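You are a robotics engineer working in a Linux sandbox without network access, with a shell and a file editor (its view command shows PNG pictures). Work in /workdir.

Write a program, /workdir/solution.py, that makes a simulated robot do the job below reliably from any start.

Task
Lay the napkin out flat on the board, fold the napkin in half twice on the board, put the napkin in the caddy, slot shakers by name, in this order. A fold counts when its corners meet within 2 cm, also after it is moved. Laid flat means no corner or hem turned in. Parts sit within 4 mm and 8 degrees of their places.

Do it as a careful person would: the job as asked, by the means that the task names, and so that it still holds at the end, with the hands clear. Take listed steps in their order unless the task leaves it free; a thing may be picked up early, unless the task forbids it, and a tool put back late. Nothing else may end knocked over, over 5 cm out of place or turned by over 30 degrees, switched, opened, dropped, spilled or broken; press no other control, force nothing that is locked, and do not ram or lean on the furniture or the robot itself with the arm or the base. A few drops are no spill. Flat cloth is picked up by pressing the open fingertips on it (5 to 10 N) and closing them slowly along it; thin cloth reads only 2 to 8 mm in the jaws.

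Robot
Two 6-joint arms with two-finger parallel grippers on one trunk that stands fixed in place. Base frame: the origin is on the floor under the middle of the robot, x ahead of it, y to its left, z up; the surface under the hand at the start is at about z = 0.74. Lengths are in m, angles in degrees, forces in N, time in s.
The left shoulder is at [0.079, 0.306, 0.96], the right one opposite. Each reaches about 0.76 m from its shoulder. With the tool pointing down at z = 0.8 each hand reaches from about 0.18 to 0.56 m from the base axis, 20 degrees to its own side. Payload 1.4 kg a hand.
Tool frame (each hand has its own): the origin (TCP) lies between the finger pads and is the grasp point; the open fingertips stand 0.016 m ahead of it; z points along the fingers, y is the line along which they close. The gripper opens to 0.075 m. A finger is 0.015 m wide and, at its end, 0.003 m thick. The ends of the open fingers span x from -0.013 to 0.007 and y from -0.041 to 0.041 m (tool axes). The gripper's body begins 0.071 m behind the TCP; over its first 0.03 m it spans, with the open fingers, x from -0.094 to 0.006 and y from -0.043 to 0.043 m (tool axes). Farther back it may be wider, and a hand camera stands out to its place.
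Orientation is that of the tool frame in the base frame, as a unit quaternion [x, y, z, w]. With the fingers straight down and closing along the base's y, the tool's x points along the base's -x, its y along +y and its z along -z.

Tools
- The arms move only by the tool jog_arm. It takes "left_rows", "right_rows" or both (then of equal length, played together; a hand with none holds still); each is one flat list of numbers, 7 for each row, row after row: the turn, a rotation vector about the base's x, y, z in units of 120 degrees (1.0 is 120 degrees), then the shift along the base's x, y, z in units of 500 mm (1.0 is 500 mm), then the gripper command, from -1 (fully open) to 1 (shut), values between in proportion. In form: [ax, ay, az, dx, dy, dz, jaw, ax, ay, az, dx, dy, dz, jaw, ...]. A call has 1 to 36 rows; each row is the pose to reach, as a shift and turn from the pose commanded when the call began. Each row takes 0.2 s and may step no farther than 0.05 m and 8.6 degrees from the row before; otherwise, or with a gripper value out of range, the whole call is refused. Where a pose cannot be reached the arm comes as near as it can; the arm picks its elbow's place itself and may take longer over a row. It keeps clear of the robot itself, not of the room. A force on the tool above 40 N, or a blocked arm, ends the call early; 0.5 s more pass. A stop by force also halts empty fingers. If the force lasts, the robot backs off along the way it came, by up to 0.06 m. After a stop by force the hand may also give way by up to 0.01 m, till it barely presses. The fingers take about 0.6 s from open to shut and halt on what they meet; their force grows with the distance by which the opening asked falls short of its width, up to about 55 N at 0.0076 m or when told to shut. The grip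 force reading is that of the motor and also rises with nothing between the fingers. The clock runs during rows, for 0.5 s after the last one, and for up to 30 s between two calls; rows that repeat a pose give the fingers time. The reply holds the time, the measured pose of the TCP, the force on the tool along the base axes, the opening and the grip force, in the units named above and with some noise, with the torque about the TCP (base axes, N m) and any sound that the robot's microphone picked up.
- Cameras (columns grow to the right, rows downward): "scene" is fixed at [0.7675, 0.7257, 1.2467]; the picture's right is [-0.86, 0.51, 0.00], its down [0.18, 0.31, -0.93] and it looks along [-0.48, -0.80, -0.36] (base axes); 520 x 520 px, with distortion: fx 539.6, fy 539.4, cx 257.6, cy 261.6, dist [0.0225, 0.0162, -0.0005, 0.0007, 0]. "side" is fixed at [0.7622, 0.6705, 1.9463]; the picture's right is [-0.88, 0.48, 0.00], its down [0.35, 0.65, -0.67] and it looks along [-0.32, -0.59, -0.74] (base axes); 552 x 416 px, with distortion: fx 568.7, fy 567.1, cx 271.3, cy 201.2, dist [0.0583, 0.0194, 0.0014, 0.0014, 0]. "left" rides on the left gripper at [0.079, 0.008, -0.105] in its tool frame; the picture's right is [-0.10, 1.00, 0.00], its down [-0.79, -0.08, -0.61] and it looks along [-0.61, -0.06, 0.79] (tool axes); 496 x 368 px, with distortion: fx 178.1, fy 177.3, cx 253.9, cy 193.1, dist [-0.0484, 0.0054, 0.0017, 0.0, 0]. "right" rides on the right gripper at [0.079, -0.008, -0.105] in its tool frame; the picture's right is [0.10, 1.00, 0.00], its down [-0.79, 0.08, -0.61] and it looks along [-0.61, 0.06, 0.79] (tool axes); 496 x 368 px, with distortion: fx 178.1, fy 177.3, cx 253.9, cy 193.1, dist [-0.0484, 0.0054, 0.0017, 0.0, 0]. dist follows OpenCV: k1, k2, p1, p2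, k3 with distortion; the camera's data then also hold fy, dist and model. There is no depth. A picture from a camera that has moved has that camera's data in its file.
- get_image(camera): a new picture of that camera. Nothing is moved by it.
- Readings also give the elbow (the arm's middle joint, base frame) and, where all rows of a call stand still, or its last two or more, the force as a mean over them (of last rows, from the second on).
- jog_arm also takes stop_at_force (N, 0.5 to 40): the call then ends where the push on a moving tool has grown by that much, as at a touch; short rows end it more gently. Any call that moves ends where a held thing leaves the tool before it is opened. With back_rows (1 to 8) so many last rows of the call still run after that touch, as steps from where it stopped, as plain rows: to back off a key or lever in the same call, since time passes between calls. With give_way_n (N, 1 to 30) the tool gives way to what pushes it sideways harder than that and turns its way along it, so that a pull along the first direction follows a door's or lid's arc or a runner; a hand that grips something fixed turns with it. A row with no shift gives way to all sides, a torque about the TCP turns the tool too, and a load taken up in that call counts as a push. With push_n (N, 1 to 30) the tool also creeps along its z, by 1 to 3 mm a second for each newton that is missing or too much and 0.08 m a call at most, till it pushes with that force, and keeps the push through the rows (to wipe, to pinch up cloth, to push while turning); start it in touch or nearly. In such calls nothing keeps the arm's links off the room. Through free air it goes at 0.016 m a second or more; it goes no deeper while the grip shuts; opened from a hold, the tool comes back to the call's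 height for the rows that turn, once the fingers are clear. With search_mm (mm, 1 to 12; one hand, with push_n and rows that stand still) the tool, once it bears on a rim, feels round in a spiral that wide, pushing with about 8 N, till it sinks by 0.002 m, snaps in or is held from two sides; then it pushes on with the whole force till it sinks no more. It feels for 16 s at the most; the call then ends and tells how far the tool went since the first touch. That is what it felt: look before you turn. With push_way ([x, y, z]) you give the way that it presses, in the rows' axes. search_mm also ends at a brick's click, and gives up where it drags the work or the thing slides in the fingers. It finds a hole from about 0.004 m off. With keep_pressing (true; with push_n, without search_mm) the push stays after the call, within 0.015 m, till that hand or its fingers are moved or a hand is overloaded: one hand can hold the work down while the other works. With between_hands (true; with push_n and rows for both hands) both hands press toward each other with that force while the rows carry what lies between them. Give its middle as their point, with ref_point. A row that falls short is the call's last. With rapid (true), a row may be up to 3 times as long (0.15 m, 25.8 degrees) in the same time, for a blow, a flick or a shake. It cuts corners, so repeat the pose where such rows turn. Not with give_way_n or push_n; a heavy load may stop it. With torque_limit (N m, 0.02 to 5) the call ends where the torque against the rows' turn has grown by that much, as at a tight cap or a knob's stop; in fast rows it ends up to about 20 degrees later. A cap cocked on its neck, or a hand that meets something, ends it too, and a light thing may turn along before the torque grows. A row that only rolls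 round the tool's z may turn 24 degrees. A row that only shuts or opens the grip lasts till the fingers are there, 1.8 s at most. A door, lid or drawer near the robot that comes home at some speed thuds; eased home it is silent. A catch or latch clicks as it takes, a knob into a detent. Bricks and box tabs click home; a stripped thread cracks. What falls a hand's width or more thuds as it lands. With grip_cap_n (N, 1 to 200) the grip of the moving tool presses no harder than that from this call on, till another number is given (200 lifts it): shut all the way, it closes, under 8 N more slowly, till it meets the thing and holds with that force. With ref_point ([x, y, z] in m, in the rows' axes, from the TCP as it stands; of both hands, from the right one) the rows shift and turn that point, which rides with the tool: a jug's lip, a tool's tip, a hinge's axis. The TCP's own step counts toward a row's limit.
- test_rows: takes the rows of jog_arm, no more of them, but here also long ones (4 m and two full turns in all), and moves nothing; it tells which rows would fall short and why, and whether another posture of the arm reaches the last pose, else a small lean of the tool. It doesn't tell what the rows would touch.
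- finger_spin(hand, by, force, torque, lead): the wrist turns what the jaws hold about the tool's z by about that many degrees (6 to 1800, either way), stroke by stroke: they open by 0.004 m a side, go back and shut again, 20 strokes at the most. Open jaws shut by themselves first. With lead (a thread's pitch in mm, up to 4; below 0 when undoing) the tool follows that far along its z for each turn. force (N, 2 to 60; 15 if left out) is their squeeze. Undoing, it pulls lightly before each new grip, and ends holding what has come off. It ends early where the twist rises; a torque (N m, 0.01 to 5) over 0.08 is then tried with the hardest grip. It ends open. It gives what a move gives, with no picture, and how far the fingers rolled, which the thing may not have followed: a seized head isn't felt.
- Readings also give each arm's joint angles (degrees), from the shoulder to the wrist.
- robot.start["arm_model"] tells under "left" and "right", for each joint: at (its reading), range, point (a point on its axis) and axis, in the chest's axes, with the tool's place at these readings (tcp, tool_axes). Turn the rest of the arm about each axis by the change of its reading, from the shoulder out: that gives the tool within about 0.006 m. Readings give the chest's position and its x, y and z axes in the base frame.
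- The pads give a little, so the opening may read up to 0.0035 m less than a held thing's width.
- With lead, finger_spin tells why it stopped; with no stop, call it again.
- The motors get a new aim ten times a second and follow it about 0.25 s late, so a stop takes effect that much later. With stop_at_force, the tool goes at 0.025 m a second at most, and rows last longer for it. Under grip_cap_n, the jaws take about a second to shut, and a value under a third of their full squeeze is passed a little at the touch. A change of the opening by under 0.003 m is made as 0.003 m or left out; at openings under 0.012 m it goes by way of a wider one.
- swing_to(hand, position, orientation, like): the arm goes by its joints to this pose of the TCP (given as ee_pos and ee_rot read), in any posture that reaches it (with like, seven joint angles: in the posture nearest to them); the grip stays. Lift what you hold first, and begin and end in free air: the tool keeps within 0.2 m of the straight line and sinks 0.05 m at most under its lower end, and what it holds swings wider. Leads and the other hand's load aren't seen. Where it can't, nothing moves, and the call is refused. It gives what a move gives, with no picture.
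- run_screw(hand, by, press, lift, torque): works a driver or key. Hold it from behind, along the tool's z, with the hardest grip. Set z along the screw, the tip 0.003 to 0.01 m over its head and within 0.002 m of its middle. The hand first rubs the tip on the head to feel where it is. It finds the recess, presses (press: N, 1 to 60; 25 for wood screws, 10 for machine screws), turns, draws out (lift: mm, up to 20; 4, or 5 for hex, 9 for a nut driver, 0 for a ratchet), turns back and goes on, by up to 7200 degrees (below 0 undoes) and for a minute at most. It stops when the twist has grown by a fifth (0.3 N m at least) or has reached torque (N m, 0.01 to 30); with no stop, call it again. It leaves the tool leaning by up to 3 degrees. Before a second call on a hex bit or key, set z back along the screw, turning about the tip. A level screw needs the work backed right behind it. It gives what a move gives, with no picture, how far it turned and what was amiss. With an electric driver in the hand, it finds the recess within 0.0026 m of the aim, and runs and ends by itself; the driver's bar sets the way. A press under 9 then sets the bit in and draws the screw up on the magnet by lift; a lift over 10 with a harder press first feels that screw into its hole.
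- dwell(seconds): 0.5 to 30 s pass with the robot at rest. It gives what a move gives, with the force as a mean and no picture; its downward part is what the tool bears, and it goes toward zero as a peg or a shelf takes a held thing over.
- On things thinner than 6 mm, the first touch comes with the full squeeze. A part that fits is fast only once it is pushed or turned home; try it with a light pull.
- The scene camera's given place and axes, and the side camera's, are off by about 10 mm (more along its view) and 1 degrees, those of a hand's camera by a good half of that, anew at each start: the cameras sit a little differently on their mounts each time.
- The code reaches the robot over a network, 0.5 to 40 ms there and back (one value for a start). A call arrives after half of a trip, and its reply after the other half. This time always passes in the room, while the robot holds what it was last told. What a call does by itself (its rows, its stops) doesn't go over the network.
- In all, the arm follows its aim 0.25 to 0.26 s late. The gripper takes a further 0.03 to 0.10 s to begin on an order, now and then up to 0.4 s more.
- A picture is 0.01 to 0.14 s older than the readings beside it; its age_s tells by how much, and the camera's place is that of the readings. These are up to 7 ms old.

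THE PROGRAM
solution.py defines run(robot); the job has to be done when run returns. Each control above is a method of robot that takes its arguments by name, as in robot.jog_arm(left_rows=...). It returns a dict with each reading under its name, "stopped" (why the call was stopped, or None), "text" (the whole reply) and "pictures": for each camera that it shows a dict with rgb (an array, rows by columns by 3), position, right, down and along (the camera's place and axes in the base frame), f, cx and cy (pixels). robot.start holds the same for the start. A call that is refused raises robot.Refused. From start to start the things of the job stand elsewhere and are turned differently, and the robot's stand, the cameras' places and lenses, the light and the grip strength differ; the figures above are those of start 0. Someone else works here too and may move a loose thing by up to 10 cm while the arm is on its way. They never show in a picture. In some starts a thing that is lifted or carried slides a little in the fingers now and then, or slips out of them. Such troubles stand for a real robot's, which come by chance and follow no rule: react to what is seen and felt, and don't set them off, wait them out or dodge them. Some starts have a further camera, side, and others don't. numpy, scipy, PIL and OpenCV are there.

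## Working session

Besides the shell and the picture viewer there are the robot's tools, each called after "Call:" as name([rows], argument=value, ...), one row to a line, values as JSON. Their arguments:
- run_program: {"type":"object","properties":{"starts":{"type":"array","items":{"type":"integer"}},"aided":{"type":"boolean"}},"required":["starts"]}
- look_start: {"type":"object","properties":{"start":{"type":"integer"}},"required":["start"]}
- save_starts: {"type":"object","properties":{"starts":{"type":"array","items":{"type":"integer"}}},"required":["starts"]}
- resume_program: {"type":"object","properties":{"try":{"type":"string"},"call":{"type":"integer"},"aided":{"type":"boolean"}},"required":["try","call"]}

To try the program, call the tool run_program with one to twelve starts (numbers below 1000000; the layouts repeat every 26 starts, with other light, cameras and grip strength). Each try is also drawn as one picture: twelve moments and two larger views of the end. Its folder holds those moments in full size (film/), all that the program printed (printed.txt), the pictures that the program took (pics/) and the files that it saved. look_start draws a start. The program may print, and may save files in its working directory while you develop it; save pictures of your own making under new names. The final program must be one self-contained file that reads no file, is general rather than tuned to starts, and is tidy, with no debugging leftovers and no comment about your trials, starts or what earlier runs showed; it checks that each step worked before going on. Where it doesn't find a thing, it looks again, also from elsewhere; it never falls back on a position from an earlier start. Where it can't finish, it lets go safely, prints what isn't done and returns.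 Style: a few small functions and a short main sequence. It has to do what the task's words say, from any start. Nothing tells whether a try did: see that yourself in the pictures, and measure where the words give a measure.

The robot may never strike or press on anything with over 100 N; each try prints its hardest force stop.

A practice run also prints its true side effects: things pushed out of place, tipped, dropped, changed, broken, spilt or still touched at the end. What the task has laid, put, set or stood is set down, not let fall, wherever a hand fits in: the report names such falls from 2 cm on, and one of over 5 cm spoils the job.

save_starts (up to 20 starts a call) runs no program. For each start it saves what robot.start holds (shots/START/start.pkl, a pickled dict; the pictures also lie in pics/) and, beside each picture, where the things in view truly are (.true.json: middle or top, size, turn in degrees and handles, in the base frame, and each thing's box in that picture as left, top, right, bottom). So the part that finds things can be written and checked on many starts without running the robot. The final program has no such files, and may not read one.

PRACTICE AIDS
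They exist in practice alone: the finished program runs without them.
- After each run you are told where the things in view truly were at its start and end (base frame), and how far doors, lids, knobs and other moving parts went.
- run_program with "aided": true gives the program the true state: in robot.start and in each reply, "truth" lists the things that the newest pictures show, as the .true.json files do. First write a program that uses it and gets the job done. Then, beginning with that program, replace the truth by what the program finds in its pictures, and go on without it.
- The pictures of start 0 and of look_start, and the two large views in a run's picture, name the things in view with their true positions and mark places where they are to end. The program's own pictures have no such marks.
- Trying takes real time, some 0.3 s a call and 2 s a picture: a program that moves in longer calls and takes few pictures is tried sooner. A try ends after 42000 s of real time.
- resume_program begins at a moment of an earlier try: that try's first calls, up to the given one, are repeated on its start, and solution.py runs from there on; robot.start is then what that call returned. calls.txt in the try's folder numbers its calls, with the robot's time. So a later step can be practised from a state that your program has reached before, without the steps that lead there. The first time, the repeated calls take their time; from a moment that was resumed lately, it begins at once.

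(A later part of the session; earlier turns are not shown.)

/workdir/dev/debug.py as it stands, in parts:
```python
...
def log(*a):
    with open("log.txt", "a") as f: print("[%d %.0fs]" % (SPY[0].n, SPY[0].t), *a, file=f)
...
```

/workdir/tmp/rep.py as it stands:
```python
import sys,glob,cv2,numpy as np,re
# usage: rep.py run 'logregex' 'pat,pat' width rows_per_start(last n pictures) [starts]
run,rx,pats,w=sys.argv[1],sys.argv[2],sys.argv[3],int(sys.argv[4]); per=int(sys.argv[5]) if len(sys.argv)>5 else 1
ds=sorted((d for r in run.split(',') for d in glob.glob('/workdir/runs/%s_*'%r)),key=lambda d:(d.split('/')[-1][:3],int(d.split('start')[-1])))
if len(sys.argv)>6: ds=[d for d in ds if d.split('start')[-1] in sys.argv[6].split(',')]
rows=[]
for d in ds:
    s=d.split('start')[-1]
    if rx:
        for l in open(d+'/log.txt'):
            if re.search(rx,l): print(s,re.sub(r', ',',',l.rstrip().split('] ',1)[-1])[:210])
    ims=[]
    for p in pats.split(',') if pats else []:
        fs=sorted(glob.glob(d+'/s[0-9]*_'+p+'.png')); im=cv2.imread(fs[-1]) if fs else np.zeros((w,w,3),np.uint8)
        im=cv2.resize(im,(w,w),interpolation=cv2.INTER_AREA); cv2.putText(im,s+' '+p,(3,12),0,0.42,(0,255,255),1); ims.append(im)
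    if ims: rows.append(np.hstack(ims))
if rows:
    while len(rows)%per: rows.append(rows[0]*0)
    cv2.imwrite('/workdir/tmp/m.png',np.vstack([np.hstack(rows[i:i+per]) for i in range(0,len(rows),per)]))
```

```bash
cd /workdir; for s in 3225 3235 3238 3228; do echo "== $s"; grep -E "@|pick|astray|clock" runs/120_start$s/log.txt | sed -E 's/z\[[^]]*\] //; s/err \[[^]]*\] //' | cut -c1-110 | awk '{k=$3; if (k==p && k ~ /^@(draw|first)/) {line=$0} else {if (line) print line; line=""; print} p=k} END{if(line) print line}' | head -60 | cut -d' ' -f2- | tr '\n' '|' | sed -E 's/ +/ /g; s/open //g' | cut -c1-3300; echo; done
```

```text
== 3225
0s] clock 18:08:58 0|24s] @start 0.43 A0.43 [256 160 255 191] b[ -3 -186 6 -2]|46s] @draw_c 0.65 A0.65 [277 284 301 177] b[-18 7 6 -1]|106s] @draw_c 0.93 A0.91 [306 286 314 312] b[0 5 4 5]|125s] @unroll 0.78 A0.76 [264 204 314 313] b[ 0 -20 6 5]|145s] @draw_c 0.90 A0.89 [303 289 309 301] b[0 4 4 5]|181s] @draw_c 0.95 A0.93 [305 289 315 316] b[2 1 5 4]|198s] pick True [('l', 't0', [-4, 2], 0.0018)]|211s] @shake_ 0.66 A0.64 [117 279 316 315] b[ 4 -4 5 6]|230s] @draw_c 0.61 A0.58 [120 246 306 313] b[-9 -1 4 3]|291s] @draw_c 0.95 A0.93 [308 288 310 317] b[-1 -2 4 4]|306s] @unroll 0.80 A0.79 [305 223 270 318] b[-1 -2 -7 4]|323s] @draw_c 0.95 A0.93 [305 285 312 318] b[-1 -2 3 4]|381s] @draw_c 0.95 A0.93 [305 287 311 319] b[2 0 3 3]|400s] pick True [('r', 't0', [-2, -2], 0.0018)]|412s] @shake_ 0.74 A0.72 [309 158 272 318] b[3 0 0 4]|428s] @draw_c 0.79 A0.76 [285 167 294 312] b[ 3 -8 9 4]|489s] @draw_c 0.97 A0.94 [300 301 310 318] b[2 7 5 2]|508s] @unroll 0.80 A0.77 [233 249 312 318] b[ 3 -18 6 3]|527s] @draw_c 0.93 A0.91 [311 277 309 318] b[3 8 4 4]|562s] @draw_c 0.98 A0.97 [307 308 316 319] b[2 4 5 3]|578s] pick False [('l', 't0', [-4, 1],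 0.0), ('r', 't0', [-5, 0], 0.0014)]|586s] @first_ 0.96 A0.94 [308 293 309 319] b[3 3 0 3]|601s] @draw_c 0.98 A0.96 [308 303 313 317] b[2 4 1 3]|622s] @draw_c 0.97 A0.95 [303 300 316 319] b[3 3 1 3]|641s] @unroll 0.78 A0.76 [235 242 316 317] b[ 4 -11 1 3]|661s] @draw_c 0.96 A0.94 [303 301 315 315] b[3 3 0 5]|697s] @draw_c 0.98 A0.96 [309 306 317 319] b[3 4 1 3]|716s] pick True [('l', 't0', [0, 0], 0.0018), ('r', 't0', [-3, -1], 0.0018)]|726s] @first_ 0.55 A0.59 [202 316 173 400] b[ 0 2 3 10]|726s] astray 2|729s] @first_ 0.47 A0.47 [146 317 168 290] b[-21 4 4 6]|740s] @strip 0.47 A0.46 [144 316 155 329] b[1 4 4 0]|740s] clock 19:06:05 57|750s] clock 19:07:04 57| if not pick_up(rig, self.pinches, 0.012):| File "solution.py", line 1983, in pick_up| ROCK[:] = []; ok = _pick_up(rig, pinches, *a, **k); log("rock", np.array(ROCK).T.tolist())| File "solution.py", line 921, in pick_up|

== 3235
0s] clock 18:08:14 1|24s] @start 0.44 A0.45 [262 155 257 189] b[ -2 -63 6 8]|42s] @draw_c 0.72 A0.72 [291 278 304 206] b[-1 6 3 1]|100s] @draw_c 0.94 A0.92 [307 285 315 313] b[0 4 4 5]|115s] @unroll 0.80 A0.78 [273 211 316 315] b[ 1 -23 5 4]|134s] @draw_c 0.93 A0.92 [311 288 312 308] b[1 3 5 5]|169s] @draw_c 0.96 A0.94 [310 290 313 317] b[2 0 4 4]|193s] pick True [('l', 't0', [0, -1], 0.0021)]|205s] @shake_ 0.66 A0.64 [179 195 319 312] b[ 3 -19 7 5]|221s] @draw_c 0.81 A0.79 [206 282 317 317] b[ 2 -28 5 5]|281s] @draw_c 0.96 A0.94 [311 290 309 317] b[ 3 -2 3 4]|296s] @unroll 0.80 A0.79 [310 216 277 318] b[ 3 -2 -3 5]|311s] @draw_c 0.98 A0.96 [310 294 316 315] b[ 2 -2 2 5]|345s] @draw_c 0.96 A0.94 [309 290 317 312] b[ 2 -2 1 4]|359s] @unroll 0.79 A0.77 [272 199 319 317] b[ 3 -10 2 3]|379s] @draw_c 0.94 A0.93 [310 289 312 308] b[ 3 -1 1 5]|416s] @draw_c 0.97 A0.96 [308 294 315 317] b[ 3 -2 2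 5]|434s] pick True [('l', 't0', [-2, 2], 0.0019)]|447s] @shake_ 0.68 A0.66 [208 184 320 313] b[ 7 -25 8 4]|463s] @draw_c 0.84 A0.82 [224 282 317 316] b[ 5 -13 2 4]|517s] @draw_c 0.96 A0.94 [310 288 313 318] b[ 2 -1 1 5]|531s] pick True [('r', 't0', [-3, -2], 0.0017)]|542s] @shake_ 0.74 A0.72 [311 168 265 317] b[ 2 2 16 4]|559s] @draw_c 0.77 A0.72 [254 189 278 314] b[3 4 1 5]|620s] @draw_c 0.98 A0.96 [310 300 312 319] b[3 6 4 5]|637s] @unroll 0.82 A0.79 [313 303 194 283] b[ 3 9 7 12]|658s] @draw_c 0.93 A0.91 [313 298 270 310] b[ 2 6 5 -12]|713s] @draw_c 0.99 A0.97 [316 310 308 314] b[2 5 3 5]|735s] pick True [('l', 't0', [-1, -4], 0.0017), ('r', 't0', [-1, 2], 0.0016)]|744s] @first_ 0.59 A0.61 [196 315 178 336] b[-29 2 3 4]|744s] astray -6|748s] @first_ 0.51 A0.50 [160 317 172 304] b[0 0 3 8]| rig.settle({hand: hem @ pose(LOWERING[1, 1]) @ T for hand, T in grips.items()}, 0.002, tries=1); probe("pl| n = fold_once(rig, side); clock()|

== 3238
0s] clock 18:09:06 1|27s] @start 0.44 A0.42 [253 156 261 191] b[ -4 -31 1 5]|45s] @draw_c 0.76 A0.73 [290 163 304 316] b[ -2 -22 0 4]|92s] @draw_c 0.96 A0.93 [310 272 308 318] b[3 5 9 5]|105s] @unroll 0.80 A0.78 [269 207 307 317] b[ 2 -6 9 4]|119s] @draw_c 0.96 A0.94 [314 285 310 316] b[2 4 4 4]|151s] @draw_c 0.99 A0.95 [314 287 315 318] b[3 4 7 4]|164s] pick True [('l', 't0', [-2, 1], 0.0019)]|174s] @shake_ 0.73 A0.71 [267 147 318 317] b[2 8 8 5]|188s] @draw_c 0.91 A0.89 [266 280 315 315] b[2 8 9 5]|203s] @draw_c 0.98 A0.95 [313 279 312 318] b[2 0 9 4]|218s] @unroll 0.83 A0.80 [311 204 289 318] b[2 2 0 4]|235s] @draw_c 0.98 A0.95 [312 283 317 313] b[2 0 9 4]|266s] @draw_c 0.98 A0.96 [314 286 315 317] b[2 3 9 4]|285s] pick True [('l', 't0', [-3, 3], 0.0019)]|295s] @shake_ 0.77 A0.74 [315 122 337 309] b[2 3 0 4]|312s] @draw_c 0.76 A0.72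 [289 132 330 317] b[2 7 2 6]|362s] @draw_c 0.77 A0.74 [287 357 126 315] b[3 1 0 7]|379s] @unroll 0.68 A0.65 [296 114 310 314] b[4 1 0 3]|398s] @draw_c 0.69 A0.67 [283 135 294 313] b[3 7 0 4]|454s] @draw_c 0.55 A0.52 [123 273 124 379] b[4 0 1 6]|470s] @unroll 0.55 A0.47 [ 96 349 27 378] b[-2 0 10 7]|489s] @draw_c 0.77 A0.74 [314 194 267 286] b[ 4 1 -14 3]|522s] @draw_c 0.82 A0.80 [312 217 267 318] b[ 4 2 -28 3]|538s] @unroll 0.68 A0.65 [271 105 360 302] b[4 1 0 4]|556s] @draw_c 0.70 A0.67 [311 97 322 310] b[ 3 8 -2 4]|609s] @draw_c 0.62 A0.57 [125 275 122 403] b[0 0 1 8]|625s] pick True [('l', 't0', [-4, -3], 0.0019)]|636s] @shake_ 0.52 A0.48 [105 362 97 292] b[ 4 2 6 -12]|655s] @draw_c 0.58 A0.55 [295 115 299 224] b[ 3 0 12 -2]|689s] @draw_c 0.81 A0.77 [209 266 312 311] b[ 4 -39 6 4]|706s] @unroll 0.68 A0.59 [298 124 304 267] b[2 0 6 4]|721s] @draw_c 0.80 A0.77 [198 250 305 304] b[ 7 -41 -4 4]|740s] @draw_c 0.68 A0.66 [219 258 227 292] b[ 3 -22 2 4]| n = fold_once(rig, side); clock()|

== 3228
0s] clock 18:09:02 1|26s] @start 0.46 A0.44 [260 150 252 189] b[-4 5 -3 -1]|43s] @draw_c 0.65 A0.64 [280 279 301 170] b[-5 10 5 4]|91s] @draw_c 0.92 A0.90 [297 288 311 313] b[2 8 7 4]|105s] @unroll 0.77 A0.75 [246 232 314 313] b[3 2 6 3]|120s] @draw_c 0.94 A0.93 [299 309 312 311] b[2 8 7 3]|151s] @draw_c 0.98 A0.96 [312 311 314 314] b[3 8 7 4]|166s] @push_a 0.96 A0.89 [275 304 303 306] b[0 7 6 8]|182s] @push_a 0.95 A0.84 [281 304 295 293] b[-1 8 6 4]|201s] pick True [('l', 't0', [-3, 1], 0.0012), ('r', 't0', [0, 4], 0.0022)]|211s] @first_ 0.95 A0.86 [278 307 298 296] b[-11 -2 -1 3]|228s] @draw_c 0.97 A0.95 [311 307 309 319] b[ 3 3 -2 3]|256s] @draw_c 0.99 A0.96 [312 312 313 318] b[3 2 1 4]|272s] @push_a 0.96 A0.86 [282 308 302 296] b[-7 3 0 7]|289s] pick True [('l', 't0', [-2, 3],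 0.0016), ('r', 't0', [-2, 0], 0.0018)]|299s] @first_ 0.54 A0.55 [157 340 186 327] b[-33 2 5 56]|299s] astray 30|309s] @first_ 0.56 A0.57 [168 342 181 348] b[-20 1 3 140]|309s] astray 0|312s] @first_ 0.51 A0.51 [167 343 167 297] b[-4 2 3 4]|326s] @strip 0.50 A0.49 [157 316 154 323] b[3 2 2 0]|326s] clock 18:42:21 27|344s] pick True [('r', 't3', [-4, 1], 0.0019)]|345s] @peek 0.46 A0.33 [161 107 181 263] b[0 7 2 7]|352s] @peek 0.49 A0.53 [139 324 166 363] b[ 1 1 -9 -6]|356s] pick False [('l', 't24', [14, 16], 0.0398)]|360s] @peek 0.49 A0.52 [137 323 167 360] b[ 2 0 -13 -4]|377s] pick False [('l', 't24', [9, -2], 0.0)]|383s] @peek 0.48 A0.50 [146 309 167 357] b[ -2 6 -17 -2]|400s] pick False [('l', 't24', [11, -1], 0.0)]|414s] @again 0.48 A0.48 [128 303 154 318] b[-3 0 1 1]|425s] pick True [('r', 't3', [-6, 1], 0.0022)]|427s] @peek 0.44 A0.31 [143 107 188 256] b[ 6 -2 2 18]|436s] @again 0.49 A0.48 [141 296 153 323] b[ 1 10 2 1]|452s] pick True [('r', 't3', [-4, -1], 0.0022)]|454s] @peek 0.44 A0.32 [128 119 182 260] b[ 2 8 3 11]|460s] @peek 0.47 A0.47 [130 304 166 360] b[ 3 -4 -18 -7]|480s] pick False [('l', 't24', [9, 2], 0.0)]|486s] @peek 0.46 A0.46 [116 313 165 366] b[ 4 -4 -18 -10]|506s] pick False [('l', 't21', [12, -3], 0.0)]|512s] @peek 0.47 A0.42 [ 59 353 153 349] b[ 0 15 -17 -19]|530s] pick False [('l', 't21', [10, -2], 0.0)]|544s] @again 0.48 A0.47 [121 295 154 317] b[-1 13 1 0]|556s] pick True [('r', 't2', [-2, 1], 0.0029)]|558s] @peek 0.41 A0.29 [156 69 193 250] b[ 6 0 2 19]|564s] @peek 0.44 A0.24 [106 226 102 269] b[ 25 8 1 -18]|582s] pick False [('l', 't24', [17, 12], 0.0)]|588s] @peek 0.44 A0.26 [105 229 110 304] b[20 1 0 -9]|602s] pick False [('l', 't24', [14, 7], 0.0)]|608s] @peek 0.43 A0.26 [ 95 257 94 301] b[ 8 -30 3 -6]|610s] clock 19:24:05 49| if pick_up(rig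, pinch, 0.012):| File "solution.py", line 1983, in pick_up| ROCK[:] = []; ok = _pick_up(rig, pinches, *a, **k); log("rock", np.array(ROCK).T.tolist())| File "solution.py", line 912, in pick_up|
```

```bash
cd /workdir; cat tmp/seq2.py | head -20; for s in 3225 3235 3238; do echo == $s; grep -E "@" runs/120_start$s/log.txt | head -16 | cut -c1-100; done; python3 tmp/seq2.py 120:3235:0:20 300 5
```

```text
import sys,glob,cv2,numpy as np,re
# usage: seq2.py run:start[:from:to] width per_row
w,per=int(sys.argv[2]),int(sys.argv[3]); ims=[]
for spec in sys.argv[1].split(','):
    p=spec.split(':'); fs=sorted(glob.glob('/workdir/runs/%s_start%s/k[0-9]*.pkl'%(p[0],p[1])))
    if len(p)>2: fs=fs[int(p[2]):int(p[3])]
    for f in fs:
        g=re.sub(r'/k(\d+_\w+)\.pkl',r'/s\1.png',f); im=cv2.resize(cv2.imread(g),(w,w),interpolation=cv2.INTER_AREA)
        cv2.putText(im,p[1]+' '+g.split('/')[-1][1:10],(3,12),0,0.42,(0,255,255),1); ims.append(im)
    while len(ims)%per: ims.append(ims[0]*0)
cv2.imwrite('/workdir/tmp/m.png',np.vstack([np.hstack(ims[i:i+per]) for i in range(0,len(ims),per)]))
== 3225
[17 24s] @start z[14  1  2  1] open 0.43 err [ 4 23  9 11] A0.43 [256 160 255 191] b[  -3 -186    6 
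[31 46s] @draw_c z[13  1  2  1] open 0.65 err [ 3 25  3 10] A0.65 [277 284 301 177] b[-18   7   6  -
[45 68s] @draw_c z[1 1 1 1] open 0.74 err [ 4 27  3  2] A0.74 [274 279 271 281] b[-3  7  3 17]
[57 90s] @draw_c z[2 1 2 1] open 0.86 err [ 3 25  3  1] A0.85 [293 278 292 313] b[0 5 3 5]
[71 106s] @draw_c z[2 1 2 1] open 0.93 err [ 3 27  3  1] A0.91 [306 286 314 312] b[0 5 4 5]
[83 125s] @unroll z[2 1 1 1] open 0.78 err [ 4 25  3  1] A0.76 [264 204 314 313] b[  0 -20   6   5]
[95 145s] @draw_c z[2 1 1 1] open 0.90 err [ 2 24  2  1] A0.89 [303 289 309 301] b[0 4 4 5]
[106 159s] @draw_c z[2 1 1 1] open 0.94 err [ 3 24  2  1] A0.92 [309 291 309 307] b[1 0 5 4]
[120 181s] @draw_c z[2 1 1 1] open 0.95 err [ 3 24  2  1] A0.93 [305 289 315 316] b[2 1 5 4]
[138 211s] @shake_ z[1 1 4 1] open 0.66 err [  4 116   2   2] A0.64 [117 279 316 315] b[ 4 -4  5  6]
[150 230s] @draw_c z[ 2 -3  1  1] open 0.61 err [ 8 74  1  2] A0.58 [120 246 306 313] b[-9 -1  4  3]
[162 254s] @draw_c z[2 3 2 1] open 0.85 err [ 2 27  2  2] A0.83 [297 239 316 310] b[ -4 -16   4   5]
[176 271s] @draw_c z[2 3 1 1] open 0.95 err [ 2 24  2  1] A0.94 [305 291 316 316] b[-2 -2  5  5]
[190 291s] @draw_c z[1 3 1 1] open 0.95 err [ 2 24  2  2] A0.93 [308 288 310 317] b[-1 -2  4  4]
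[202 306s] @unroll z[1 3 1 1] open 0.80 err [ 1 25  3  1] A0.79 [305 223 270 318] b[-1 -2 -7  4]
[216 323s] @draw_c z[1 3 2 1] open 0.95 err [ 1 25  2  1] A0.93 [305 285 312 318] b[-1 -2  3  4]
== 3235
[17 24s] @start z[15  1  1  1] open 0.44 err [ 3 22  7  3] A0.45 [262 155 257 189] b[ -2 -63   6   8
[29 42s] @draw_c z[14  1  2  1] open 0.72 err [ 2 26  3  8] A0.72 [291 278 304 206] b[-1  6  3  1]
[44 63s] @draw_c z[3 1 2 1] open 0.79 err [ 2 26  3  0] A0.78 [279 276 292 293] b[0 7 2 2]
[58 86s] @draw_c z[1 1 2 1] open 0.90 err [ 2 26  3  2] A0.88 [302 276 296 316] b[1 3 2 5]
[69 100s] @draw_c z[1 1 2 1] open 0.94 err [ 2 26  3  2] A0.92 [307 285 315 313] b[0 4 4 5]
[81 115s] @unroll z[1 1 1 1] open 0.80 err [ 3 25  3  2] A0.78 [273 211 316 315] b[  1 -23   5   4]
[94 134s] @draw_c z[1 1 1 1] open 0.93 err [ 3 27  5  1] A0.92 [311 288 312 308] b[1 3 5 5]
[105 148s] @draw_c z[1 1 1 1] open 0.96 err [ 2 28  3  1] A0.94 [310 293 312 311] b[ 1 -1  4  4]
[117 169s] @draw_c z[1 1 1 1] open 0.96 err [ 3 27  3  2] A0.94 [310 290 313 317] b[2 0 4 4]
[137 205s] @shake_ z[1 1 1 0] open 0.66 err [ 5 26 10  2] A0.64 [179 195 319 312] b[  3 -19   7   5]
[149 221s] @draw_c z[1 1 1 1] open 0.81 err [ 2 23  3  2] A0.79 [206 282 317 317] b[  2 -28   5   5]
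[163 245s] @draw_c z[1 1 1 1] open 0.95 err [ 2 28  3  1] A0.93 [301 288 315 315] b[ 2 -4  3  5]
[176 262s] @draw_c z[1 1 1 1] open 0.96 err [ 2 27  3  1] A0.94 [311 288 313 313] b[2 1 3 5]
[188 281s] @draw_c z[1 1 1 1] open 0.96 err [ 2 29  3  1] A0.94 [311 290 309 317] b[ 3 -2  3  4]
[200 296s] @unroll z[1 1 1 1] open 0.80 err [ 2 28  3  2] A0.79 [310 216 277 318] b[ 3 -2 -3  5]
[212 311s] @draw_c z[1 1 1 1] open 0.98 err [ 3 29  3  1] A0.96 [310 294 316 315] b[ 2 -2  2  5]
== 3238
[17 27s] @start z[14  1  1  1] open 0.44 err [ 3 20 11  5] A0.42 [253 156 261 191] b[ -4 -31   1   5
[31 45s] @draw_c z[6 1 1 1] open 0.76 err [ 3 18 24  2] A0.73 [290 163 304 316] b[ -2 -22   0   4]
[44 61s] @draw_c z[7 1 1 1] open 0.86 err [ 3 24 27  2] A0.84 [303 253 302 304] b[-1  2 -4  5]
[56 76s] @draw_c z[5 1 1 1] open 0.93 err [ 4 17 27  2] A0.91 [307 262 317 310] b[-2  0  3  4]
[70 92s] @draw_c z[5 1 1 1] open 0.96 err [ 2 13 15  0] A0.93 [310 272 308 318] b[3 5 9 5]
[80 105s] @unroll z[5 1 1 1] open 0.80 err [ 3  3 15  1] A0.78 [269 207 307 317] b[ 2 -6  9  4]
[91 119s] @draw_c z[5 1 1 1] open 0.96 err [ 2  2 18  2] A0.94 [314 285 310 316] b[2 4 4 4]
[105 135s] @draw_c z[5 1 1 1] open 0.98 err [ 2  3 25  1] A0.95 [312 288 318 316] b[2 5 7 5]
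[119 151s] @draw_c z[5 1 1 1] open 0.99 err [ 3  3 24  1] A0.95 [314 287 315 318] b[3 4 7 4]
[134 174s] @shake_ z[4 1 3 1] open 0.73 err [ 2 34 25  0] A0.71 [267 147 318 317] b[2 8 8 5]
[145 188s] @draw_c z[5 1 1 1] open 0.91 err [ 2  5 25  0] A0.89 [266 280 315 315] b[2 8 9 5]
[157 203s] @draw_c z[4 1 2 1] open 0.98 err [ 3  1 24  1] A0.95 [313 279 312 318] b[2 0 9 4]
[169 218s] @unroll z[4 1 3 1] open 0.83 err [ 2  3 24  1] A0.80 [311 204 289 318] b[2 2 0 4]
[183 235s] @draw_c z[5 1 2 1] open 0.98 err [ 2  1 24  0] A0.95 [312 283 317 313] b[2 0 9 4]
[196 250s] @draw_c z[5 1 2 1] open 0.96 err [ 3  2 24  2] A0.93 [300 285 317 314] b[2 2 9 4]
[209 266s] @draw_c z[4 1 1 1] open 0.98 err [ 3  2 24  0] A0.96 [314 286 315 317] b[2 3 9 4]
```

View /workdir/tmp/m.png

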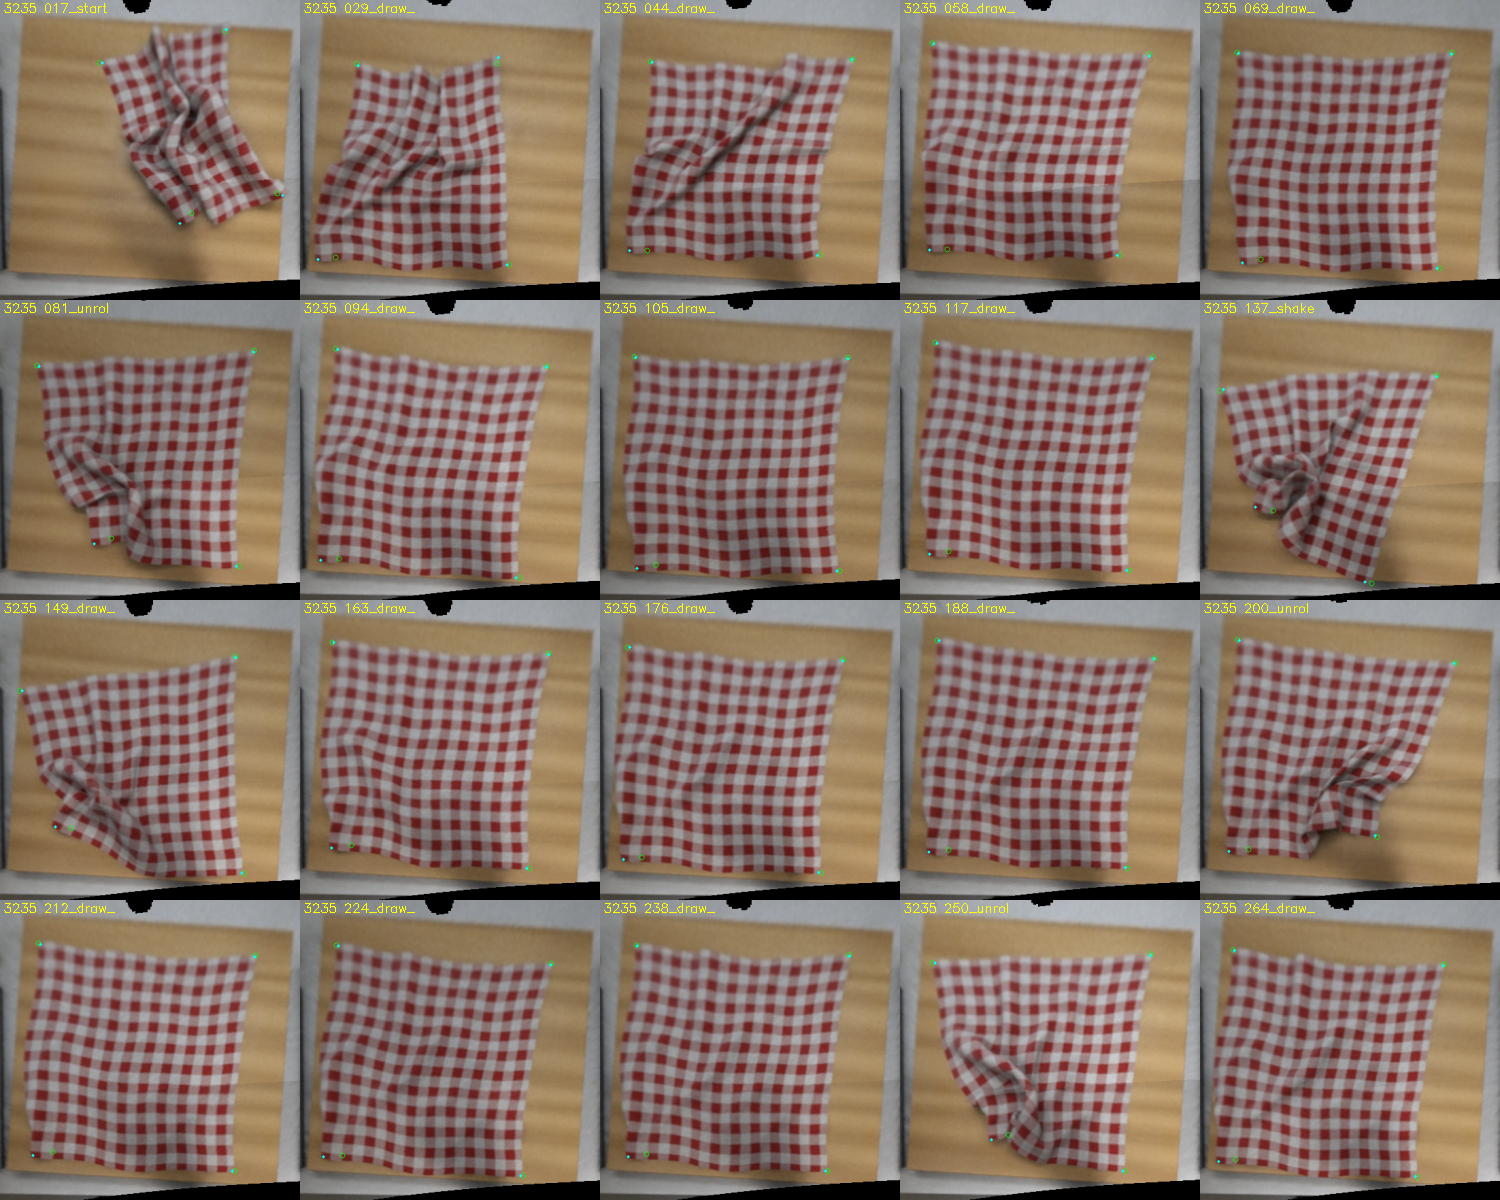

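```bash
cd /workdir; cat > tmp/flaps.py <<'EOF'
import sys,glob,re
for r in sys.argv[1].split(','):
  for d in sorted(glob.glob('/workdir/runs/%s_start*'%r)):
    s=int(d.split('start')[-1]); out=[]
    try: L=open(d+'/log.txt').read().split('\n')
    except: continue
    for l in L:
        m=re.search(r'@(\w+) z\[([^\]]*)\] open (\S+) err \[([^\]]*)\] A(\S+) \[([^\]]*)\]',l)
        if not m: continue
        if m[1][:4] not in ('star','draw','unro','shak'): break
        e=[int(x) for x in m[4].split()]
        out.append((m[1][0].upper() if m[1][0]!='d' else '')+str(e[1])+('/%d'%e[2] if e[2]>14 else ''))
    if len(out)>2: print(r,s,'L%d'%(s%26),' '.join(out[:22]), '..%d'%len(out) if len(out)>22 else '')
EOF
python3 tmp/flaps.py 113,114,115,116,117,118,119,120 | cut -c1-140
```

```text
115 2378 L12 S16 23 8 3 3 
115 2404 L12 S16 25 7 3 2 
115 2405 L13 S18 24 21 20 18 U5 4 3 4 
115 2430 L12 S16 25 19 16 14 U4 3 2 3 
115 2431 L13 S18 26 25 24 21 U4 4 4 4 
115 2456 L12 S16 25 19 17 15 U2 2 4 3 
115 2457 L13 S18 24 25 22 20 U4 3 3 4 
115 2483 L13 S18 23 24 23 21 U3 3 2 3 3 
115 3044 L2 S23 4 2 2 1 
115 3070 L2 S24 5 2 3 3 
115 3096 L2 S23 3 3 3 3 
115 3122 L2 S23 3 2 3 1 
118 3198 L0 S21 23 22 23 20 U43 19 3 1 
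118 3199 L1 S22 26 27 26 26 U8 9 0 1 
118 3200 L2 S21 7 4 4 3 
118 3204 L6 S13 23 17 15 10 U3 4 3 3 
118 3205 L7 S19 16 23/23 14 2 
118 3207 L9 S17 33 30 25 24 U3 3 3 3 3 
118 3208 L10 S26 25 25 28 22 U26 17 12 2 3 
118 3213 L15 S25 26 27 28 27 U21 18 14 6 
118 3214 L16 S21 18/21 22 9 1 
118 3215 L17 S22 26 26 27 22 U24 2 3 2 
118 3217 L19 S24/15 24 23 20 18 U4 3 3 3 
118 3220 L22 S7 8 12 14 12 U2 1 1 2 
119 3149 L3 S5/17 3 4 2 2 U3 1 2 3 
119 3150 L4 S19 19 6 10 3 U4 4 5 4 
119 3158 L12 S16 25 18 18 18 U5 2 2 3 
119 3159 L13 S17 24 24 25 24 U11 12 9 2 2 
119 3160 L14 S21 19/23 23/27 25/27 24/16 U43/16 3/25 3/19 3/25 U2/24 2/25 2/23 3/24 U2/26 2/24 3/24 2/24 U4/23 2/25 2/25 2/23 U2/23 ..42
119 3203 L5 S9 25/20 40/23 39 39 U50 21 9 3 4 
119 3206 L8 S26 25 26 27 27 U25 26 19 13 8 U3 2 2 3 
119 3209 L11 S23 29 29 27 28 U24 24 30 19 19 U23 25 19 23 U21 20 15 15 U16 14 15 14 ..44
119 3219 L21 S24 26 28 27 27 U8 13 2 2 3 
119 3221 L23 S24 24 27 26 27 U21 10 2 4 3 
120 3224 L0 S21 23 24 24 23 U3 3 3 3 
120 3225 L1 S23 25 27 25 27 U25 24 24 24 S116 74 27 24 24 U25 25 24 24 26 S25/66 23/122 10 ..28
120 3226 L2 S22 6 2 2 2 
120 3227 L3 S6/16 4 2 1 4 
120 3228 L4 S19 29 26 27 27 U4 3 4 3 
120 3230 L6 S14 25 9 3 2 
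120 3231 L7 S20 17 21/26 0 2 
120 3233 L9 S17 45/17 31 26 25 U4 3 3 3 4 
120 3235 L11 S22 26 26 26 26 U25 27 28 27 S26 23 28 27 29 U28 29 28 27 U26 25 21 25 ..37
120 3238 L14 S20 18/24 24/27 17/27 13/15 U3/15 2/18 3/25 3/24 S34/25 5/25 1/24 U3/24 1/24 2/24 2/24 S2/115 23/108 2/128 2/125 3/125 U3/115 .
120 3243 L19 S24/15 25 21 20 17 U4 2 2 3 
120 3247 L23 S22 25 25 22 25 U6 4 5 5 4 
```

```bash
cd /workdir; sed -i 's/out\[:22\]/out[int(sys.argv[2]) if len(sys.argv)>2 else 0:][:22]/' tmp/flaps.py; python3 tmp/flaps.py 120 18 | grep -E "3225|3235|3238"; python3 tmp/seq2.py 120:3225:19:24,120:3235:28:33,120:3238:4:9,120:3238:15:20 300 5
```

```text
120 3225 L1 26 S25/66 23/122 10 5 3 U4 2 3 2 ..28
120 3235 L11 U26 25 21 25 S22 25 27 27 26 S2/86 48/127 13 1 3 U3 3 3 3 3 ..37
120 3238 L14 2/128 2/125 3/125 U3/115 25/107 6 123/122 123/123 U112/17 15/24 13/23 2/23 U2/105 15/112 4/125 119/22 122/123 S3 119 121/17 25 U125 ..42
```

View /workdir/tmp/m.png

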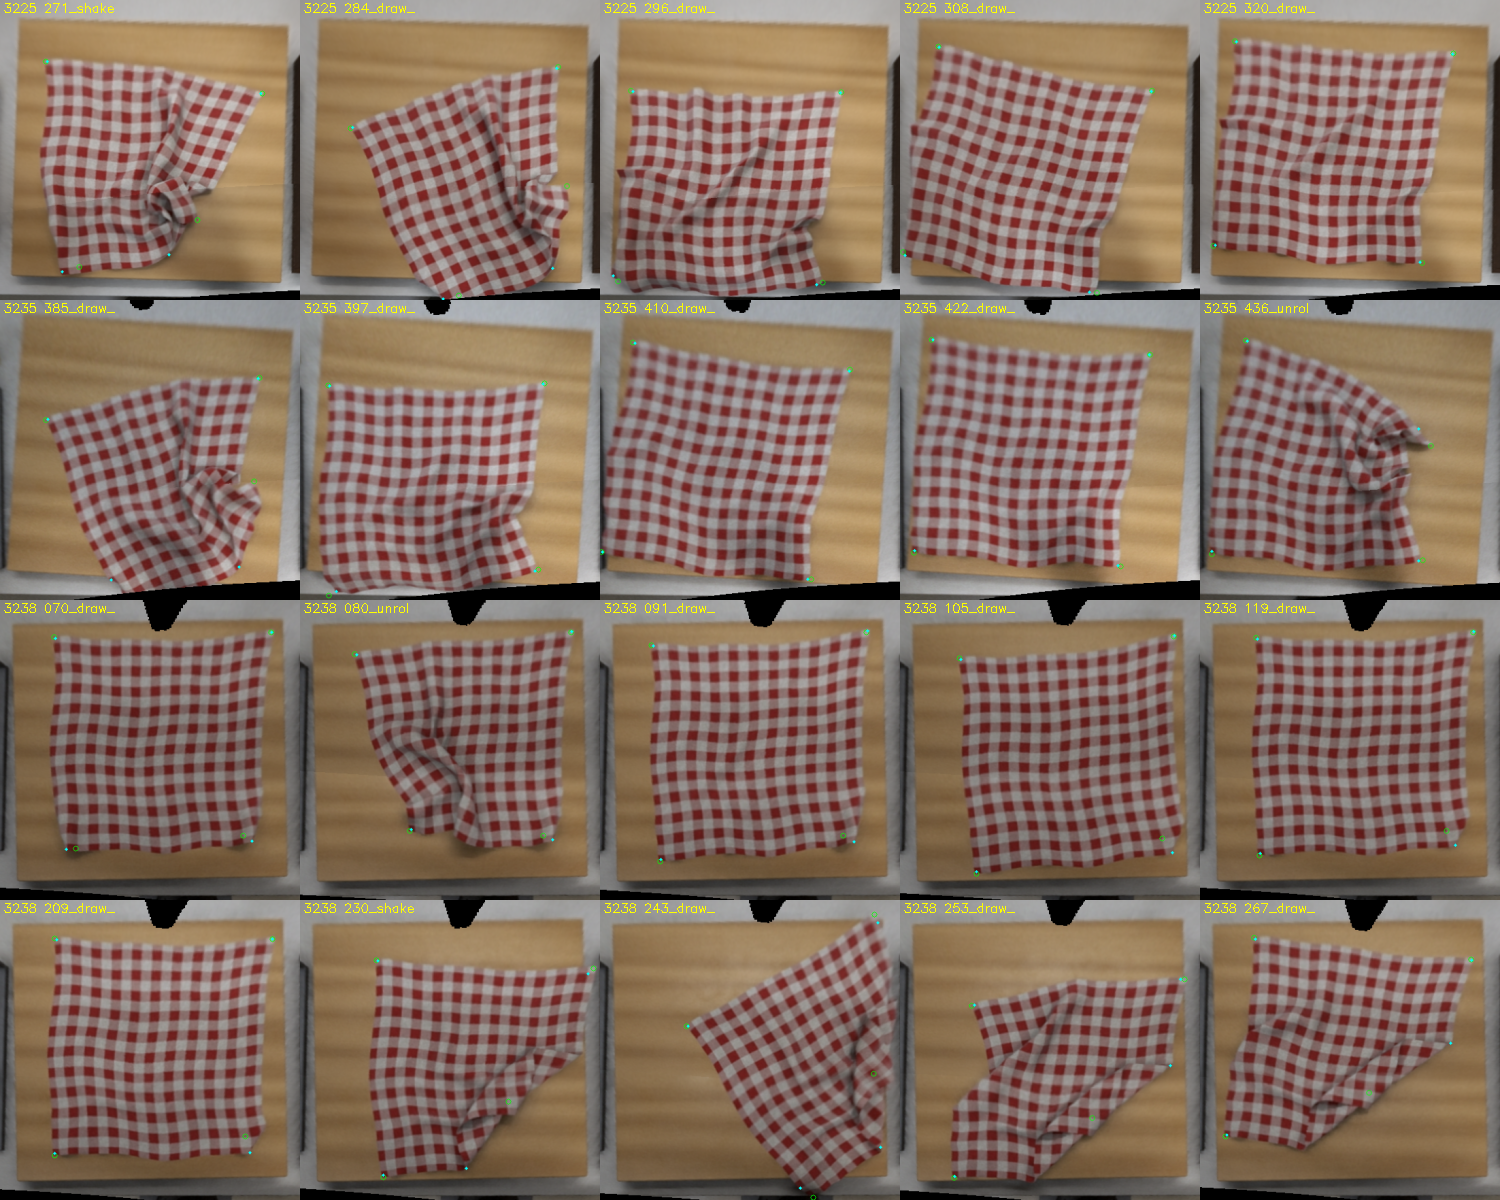

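```bash
cd /workdir; cat tmp/rel.py | head -30; python3 tmp/rep.py 120 '#(heldA|heldE|top2|low|downA|opened|placed)|=square|=strip|lower|span' '' 100 1 3224,3226,3227,3230,3231,3233,3243,3247 | sed 's/ pairs.*//' | cut -c1-150
```

```text
import sys,glob,re,numpy as np
runs=sys.argv[1].split(',')
for d in sorted(d for r in runs for d in glob.glob('/workdir/runs/%s_*'%r)):
    s=d.split('start')[-1]; out={}; side=None
    for l in open(d+'/log.txt'):
        m=re.search(r'\] side (-?1)',l)
        if m: side=int(m.group(1))
        m=re.search(r'\] [#=](\w+) (\[\[.*?\]\])',l)
        if m:
            C=np.array(eval(m.group(2))); t=re.search(r'tips (\[\[.*?\]\])',l)
            out[m.group(1)]=(C,np.array(eval(t.group(1))) if t else None)
    if 'square' not in out or 'downA' not in out: continue
    o=[0,3,2,1] if side==-1 else [1,2,3,0]; near=1 if side==-1 else 0; f=np.array([1,-side,1])
    F=lambda v:'%4d%4d%3d |'%tuple(v*f)
    S=out['strip'][0][o]; A,TA=out['heldA']; E,TE=out['heldE']; D,TD=out['downA']; Q=out['square'][0][o]; A,E,D=A[o],E[o],D[o]; t=TD[near]*[1,1,0]
    print(s,'V%d'%(int(s)%3),'%2d'%side,'strip',F(S[3]-S[2]),'heldA',F(A[2]-TA[near]),F(A[3]-TA[near]),'downA',F(D[2]-TD[near]),F(D[3]-TD[near]),'z%2d'%TD[near][2],'end',F(Q[0]-t),F(Q[2]-t),F(Q[3]-t))
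3224 #placed [[-98,-161,1],[-64,152,1],[-32,144,4],[-91,-142,15]] tips [[-39,140,17],[-87,-141,11]] [0.0018,0.0016]
3224 =strip [[-98,-147,1],[-96,172,1],[-76,170,2],[-95,-129,2]]
3224 #heldA [[-99,-139,1],[-82,145,7],[-73,153,6],[-98,-121,2]] tips [[-154,745,207],[-79,149,7]] [0.039,0.0018]
3224 #heldE [[-101,-132,1],[-78,143,12],[-71,152,16],[-97,-115,2]] tips [[48,170,18],[-76,148,15]] [0.0021,0.0018]
3224 span [124,22,18] pull [-40,70,0]
3224 #top2 [[-105,-47,1],[-118,164,113],[-109,156,113],[-105,-29,2]] tips [[4,196,99],[-116,160,114]] [0.0021,0.0018]
3224 lower [-104,-48,0] [1,0,0]
3224 #low [[-107,-46,1],[-95,-22,20],[-85,-29,21],[-104,-33,1]] tips [[30,-16,29],[-90,-28,22]] [0.0021,0.0018]
3224 lower [-103,-48,0] [-2,3,0]
3224 #downA [[-105,-44,1],[-99,-18,17],[-89,-24,16],[-101,-31,1]] tips [[55,93,122],[-94,-23,18]] [0.0296,0.0018]
3224 #opened [[-107,-44,0],[-101,-11,14],[-95,-15,9],[-103,-31,1]] tips [[55,93,122],[-93,-22,19]] [0.0296,0.0304]
3224 =square [[-107,-44,1],[-99,-15,22],[-94,-19,22],[-102,-32,2]]
3226 #placed [[-152,-165,1],[-127,149,1],[-99,136,23],[-145,-154,13]] tips [[-106,134,13],[-139,-151,12]] [0.0019,0.0019]
3226 =strip [[-151,-165,1],[-127,149,1],[-121,148,7],[-145,-155,2]]
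3226 #heldA [[-128,-152,2],[-133,131,1],[-125,134,5],[-136,-143,2]] tips [[-128,-149,7],[-239,-591,209]] [0.0019,0.0451]
3226 #heldE [[-125,-155,12],[-134,128,1],[-125,130,5],[-131,-147,7]] tips [[-127,-152,16],[-17,-159,7]] [0.0019,0.0024]
3226 span [110,1,7] pull [0,0,0]
3226 #top2 [[-113,-97,115],[-134,75,1],[-127,75,5],[-122,-105,113]] tips [[-118,-94,118],[2,-113,113]] [0.0017,0.0024]
3226 lower [-133,74,0] [-1,9,0]
3226 #low [[-114,55,20],[-134,83,1],[-126,84,5],[-125,49,18]] tips [[-121,56,23],[-5,17,27]] [0.0017,0.0024]
3226 lower [-134,82,0] [0,1,0]
3226 #downA [[-122,59,13],[-135,84,1],[-128,84,5],[-133,54,14]] tips [[-128,60,17],[31,-92,127]] [0.0017,0.0298]
3226 #opened [[-123,69,8],[-135,85,1],[-128,85,2],[-139,59,15]] tips [[-126,60,17],[31,-92,127]] [0.0302,0.0298]
3226 =square [[-128,71,6],[-135,85,1],[-128,85,4],[-143,64,10]]
3227 #placed [[-145,-166,1],[-108,151,1],[-88,118,30],[-134,-157,14]] tips [[-85,125,12],[-131,-154,13]] [0.0016,0.002]
3227 =strip [[-145,-165,1],[-107,151,1],[-117,137,2],[-135,-160,2]]
3227 #heldA [[-145,-160,1],[-93,133,6],[-104,124,20],[-136,-154,2]] tips [[-187,569,207],[-92,132,6]] [0.0396,0.002]
3227 #heldE [[-143,-152,1],[-89,131,16],[-105,120,24],[-133,-145,2]] tips [[14,138,3],[-88,132,16]] [0.0022,0.002]
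3227 span [101,16,3] pull [0,0,0]
3227 #top2 [[-131,-96,1],[-86,73,120],[-105,82,128],[-121,-91,2]] tips [[29,82,116],[-87,76,120]] [0.0022,0.002]
3227 lower [-129,-96,0] [-2,9,0]
3227 #low [[-133,-91,1],[-101,-84,16],[-117,-73,26],[-124,-92,2]] tips [[7,-85,11],[-101,-80,16]] [0.0022,0.002]
3227 lower [-131,-88,0] [4,-9,0]
3227 #downA [[-130,-98,1],[-109,-83,17],[-128,-76,27],[-122,-98,2]] tips [[13,-80,14],[-109,-81,17]] [0.0296,0.002]
3227 #opened [[-130,-99,0],[-115,-84,11],[-136,-80,17],[-122,-100,2]] tips [[13,-80,14],[-110,-81,17]] [0.0296,0.03]
3227 =square [[-130,-99,1],[-115,-84,8],[-139,-83,7],[-122,-99,2]]
3230 #placed [[-160,-182,1],[-149,135,1],[-115,112,31],[-148,-176,13]] tips [[-124,111,12],[-146,-174,12]] [0.0016,0.002]
3230 =strip [[-161,-183,1],[-148,134,1],[-157,119,4],[-148,-179,2]]
3230 #heldA [[-161,-179,1],[-132,115,8],[-137,111,28],[-150,-174,2]] tips [[-236,630,207],[-132,114,5]] [0.0386,0.002]
3230 #heldE [[-160,-174,1],[-129,111,17],[-143,102,32],[-148,-169,2]] tips [[-26,128,1],[-128,114,16]] [0.0023,0.002]
3230 span [101,16,1] pull [0,50,0]
3230 #top2 [[-147,-63,1],[-119,104,123],[-137,106,138],[-135,-60,2]] tips [[-5,128,120],[-119,106,121]] [0.0023,0.002]
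3230 lower [-147,-64,0] [-1,3,0]
3230 #low [[-149,-60,1],[-114,-49,24],[-130,-45,40],[-136,-58,3]] tips [[-6,-48,13],[-115,-47,22]] [0.0023,0.002]
3230 lower [-148,-61,0] [-1,2,0]
3230 #downA [[-151,-58,1],[-131,-43,19],[-149,-45,33],[-139,-60,2]] tips [[34,40,146],[-132,-41,17]] [0.0304,0.002]
3230 #opened [[-151,-58,1],[-136,-41,27],[-167,-40,20],[-138,-66,1]] tips [[34,40,146],[-131,-41,18]] [0.0304,0.03]
3230 =square [[-151,-58,1],[-135,-40,27],[-167,-39,21],[-138,-63,2]]
3231 #placed [[-46,-180,1],[-75,137,1],[-43,113,11],[-43,-167,28]] tips [[-44,113,13],[-42,-165,12]] [0.0018,0.0018]
3231 =strip [[-47,-181,1],[-74,135,1],[-69,120,2],[-35,-166,25]]
3231 #heldA [[-52,-171,1],[-52,123,4],[-58,114,3],[-43,-155,23]] tips [[-136,513,205],[-52,121,5]] [0.0387,0.0018]
3231 #heldE [[-51,-162,1],[-47,123,12],[-52,117,8],[-41,-149,23]] tips [[58,148,6],[-48,123,13]] [0.0022,0.0018]
3231 span [108,14,6] pull [0,0,0]
3231 #top2 [[-44,-113,1],[-38,64,119],[-45,71,116],[-33,-100,23]] tips [[83,99,118],[-40,66,120]] [0.0022,0.0018]
3231 lower [-42,-112,0] [10,-17,0]
3231 #low [[-35,-132,1],[-20,-105,21],[-28,-101,19],[-31,-123,18]] tips [[96,-59,14],[-20,-104,22]] [0.0022,0.0018]
3231 lower [-32,-130,0] [0,-1,0]
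3231 #downA [[-35,-132,1],[-26,-110,16],[-35,-106,15],[-38,-126,14]] tips [[135,52,124],[-26,-109,18]] [0.0304,0.0018]
3231 #opened [[-35,-133,0],[-33,-114,10],[-41,-118,21],[-39,-131,2]] tips [[135,52,124],[-27,-108,17]] [0.0304,0.0297]
3231 =square [[-35,-133,1],[-33,-114,9],[-42,-119,20],[-39,-131,6]]
3233 #placed [[-109,-169,1],[-95,145,1],[-72,130,8],[-106,-155,17]] tips [[-70,132,12],[-99,-149,11]] [0.0014,0.0019]
3233 =strip [[-109,-170,1],[-94,145,1],[-86,139,2],[-109,-156,2]]
3233 #heldA [[-91,-154,6],[-94,141,1],[-87,134,2],[-98,-146,4]] tips [[-89,-155,8],[-163,-653,208]] [0.0019,0.0451]
3233 #heldE [[-86,-154,11],[-93,135,1],[-86,129,2],[-91,-147,4]] tips [[-85,-156,14],[23,-158,4]] [0.0019,0.0022]
3233 span [108,3,4] pull [0,-10,0]
3233 #top2 [[-77,-109,118],[-95,65,1],[-87,60,2],[-85,-119,114]] tips [[-76,-108,119],[42,-121,111]] [0.0019,0.0022]
3233 lower [-91,65,0] [-2,-11,0]
3233 #low [[-68,42,20],[-97,51,1],[-90,47,2],[-75,31,16]] tips [[-66,41,20],[48,50,17]] [0.0019,0.0024]
3233 lower [-94,55,0] [2,-2,0]
3233 #downA [[-79,37,18],[-95,53,1],[-89,49,2],[-85,24,17]] tips [[-76,35,18],[86,-45,141]] [0.0019,0.0295]
3233 #opened [[-82,37,21],[-95,53,1],[-90,49,2],[-96,31,20]] tips [[-75,35,19],[85,-45,141]] [0.0298,0.0295]
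3233 =square [[-107,39,8],[-95,54,1],[-90,49,2],[-106,44,13]]
3243 #placed [[-148,-182,1],[-128,136,1],[-97,110,27],[-138,-176,17]] tips [[-100,111,12],[-131,-171,13]] [0.0017,0.0021]
3243 =strip [[-148,-182,1],[-127,136,1],[-126,121,12],[-136,-177,2]]
3243 #heldA [[-162,-153,1],[-113,139,1],[-101,133,18],[-151,-147,2]] tips [[-179,463,207],[-105,127,7]] [0.0,0.0021]
3243 #heldE [[-156,-148,1],[-108,139,8],[-99,135,31],[-145,-142,2]] tips [[8,134,6],[-102,130,19]] [0.0023,0.0021]
3243 span [110,9,6] pull [0,0,0]
3243 #top2 [[-145,-90,1],[-88,80,116],[-96,61,121],[-133,-85,2]] tips [[21,84,121],[-98,69,113]] [0.0023,0.0021]
3243 lower [-142,-92,0] [0,0,0]
3243 #low [[-145,-89,1],[-106,-69,27],[-117,-85,33],[-134,-83,2]] tips [[-6,-99,21],[-118,-78,25]] [0.0023,0.0021]
3243 lower [-143,-92,0] [-5,1,0]
3243 #downA [[-150,-88,1],[-120,-65,22],[-130,-81,22],[-143,-84,2]] tips [[38,6,121],[-130,-74,18]] [0.0296,0.0021]
3243 #opened [[-150,-88,0],[-119,-59,18],[-144,-86,18],[-143,-86,1]] tips [[38,6,122],[-130,-74,18]] [0.0296,0.0296]
3243 =square [[-150,-88,1],[-128,-81,24],[-157,-79,10],[-143,-87,2]]
3247 #placed [[18,-194,1],[-32,125,1],[0,99,16],[6,-193,14]] tips [[2,101,15],[16,-180,10]] [0.0017,0.0023]
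3247 =strip [[19,-194,1],[-32,125,1],[-22,112,2],[-2,-189,2]]
3247 #heldA [[13,-190,1],[-10,104,20],[-15,98,22],[-3,-185,2]] tips [[-76,772,209],[-10,102,11]] [0.0389,0.002]
3247 #heldE [[7,-185,1],[-10,99,22],[-15,92,20],[-5,-181,2]] tips [[99,125,4],[-4,102,14]] [0.002,0.002]
3247 span [104,18,4] pull [-30,120,0]
3247 #top2 [[-25,-17,1],[-33,159,129],[-41,166,128],[-19,-15,2]] tips [[83,201,110],[-27,165,122]] [0.002,0.002]
3247 lower [-22,-15,0] [0,0,0]
3247 #low [[-26,-18,1],[-10,2,25],[-20,7,25],[-20,-17,7]] tips [[109,30,19],[-8,7,18]] [0.002,0.002]
3247 lower [-22,-15,0] [-2,1,0]
3247 #downA [[-30,-16,1],[-17,-1,23],[-27,4,24],[-22,-16,6]] tips [[151,139,131],[-15,7,18]] [0.0297,0.002]
3247 #opened [[-30,-16,1],[-27,-8,17],[-33,-5,17],[-23,-17,2]] tips [[151,139,131],[-13,8,18]] [0.0297,0.03]
3247 =square [[-30,-16,1],[-28,-10,8],[-34,-9,7],[-23,-17,2]]
```

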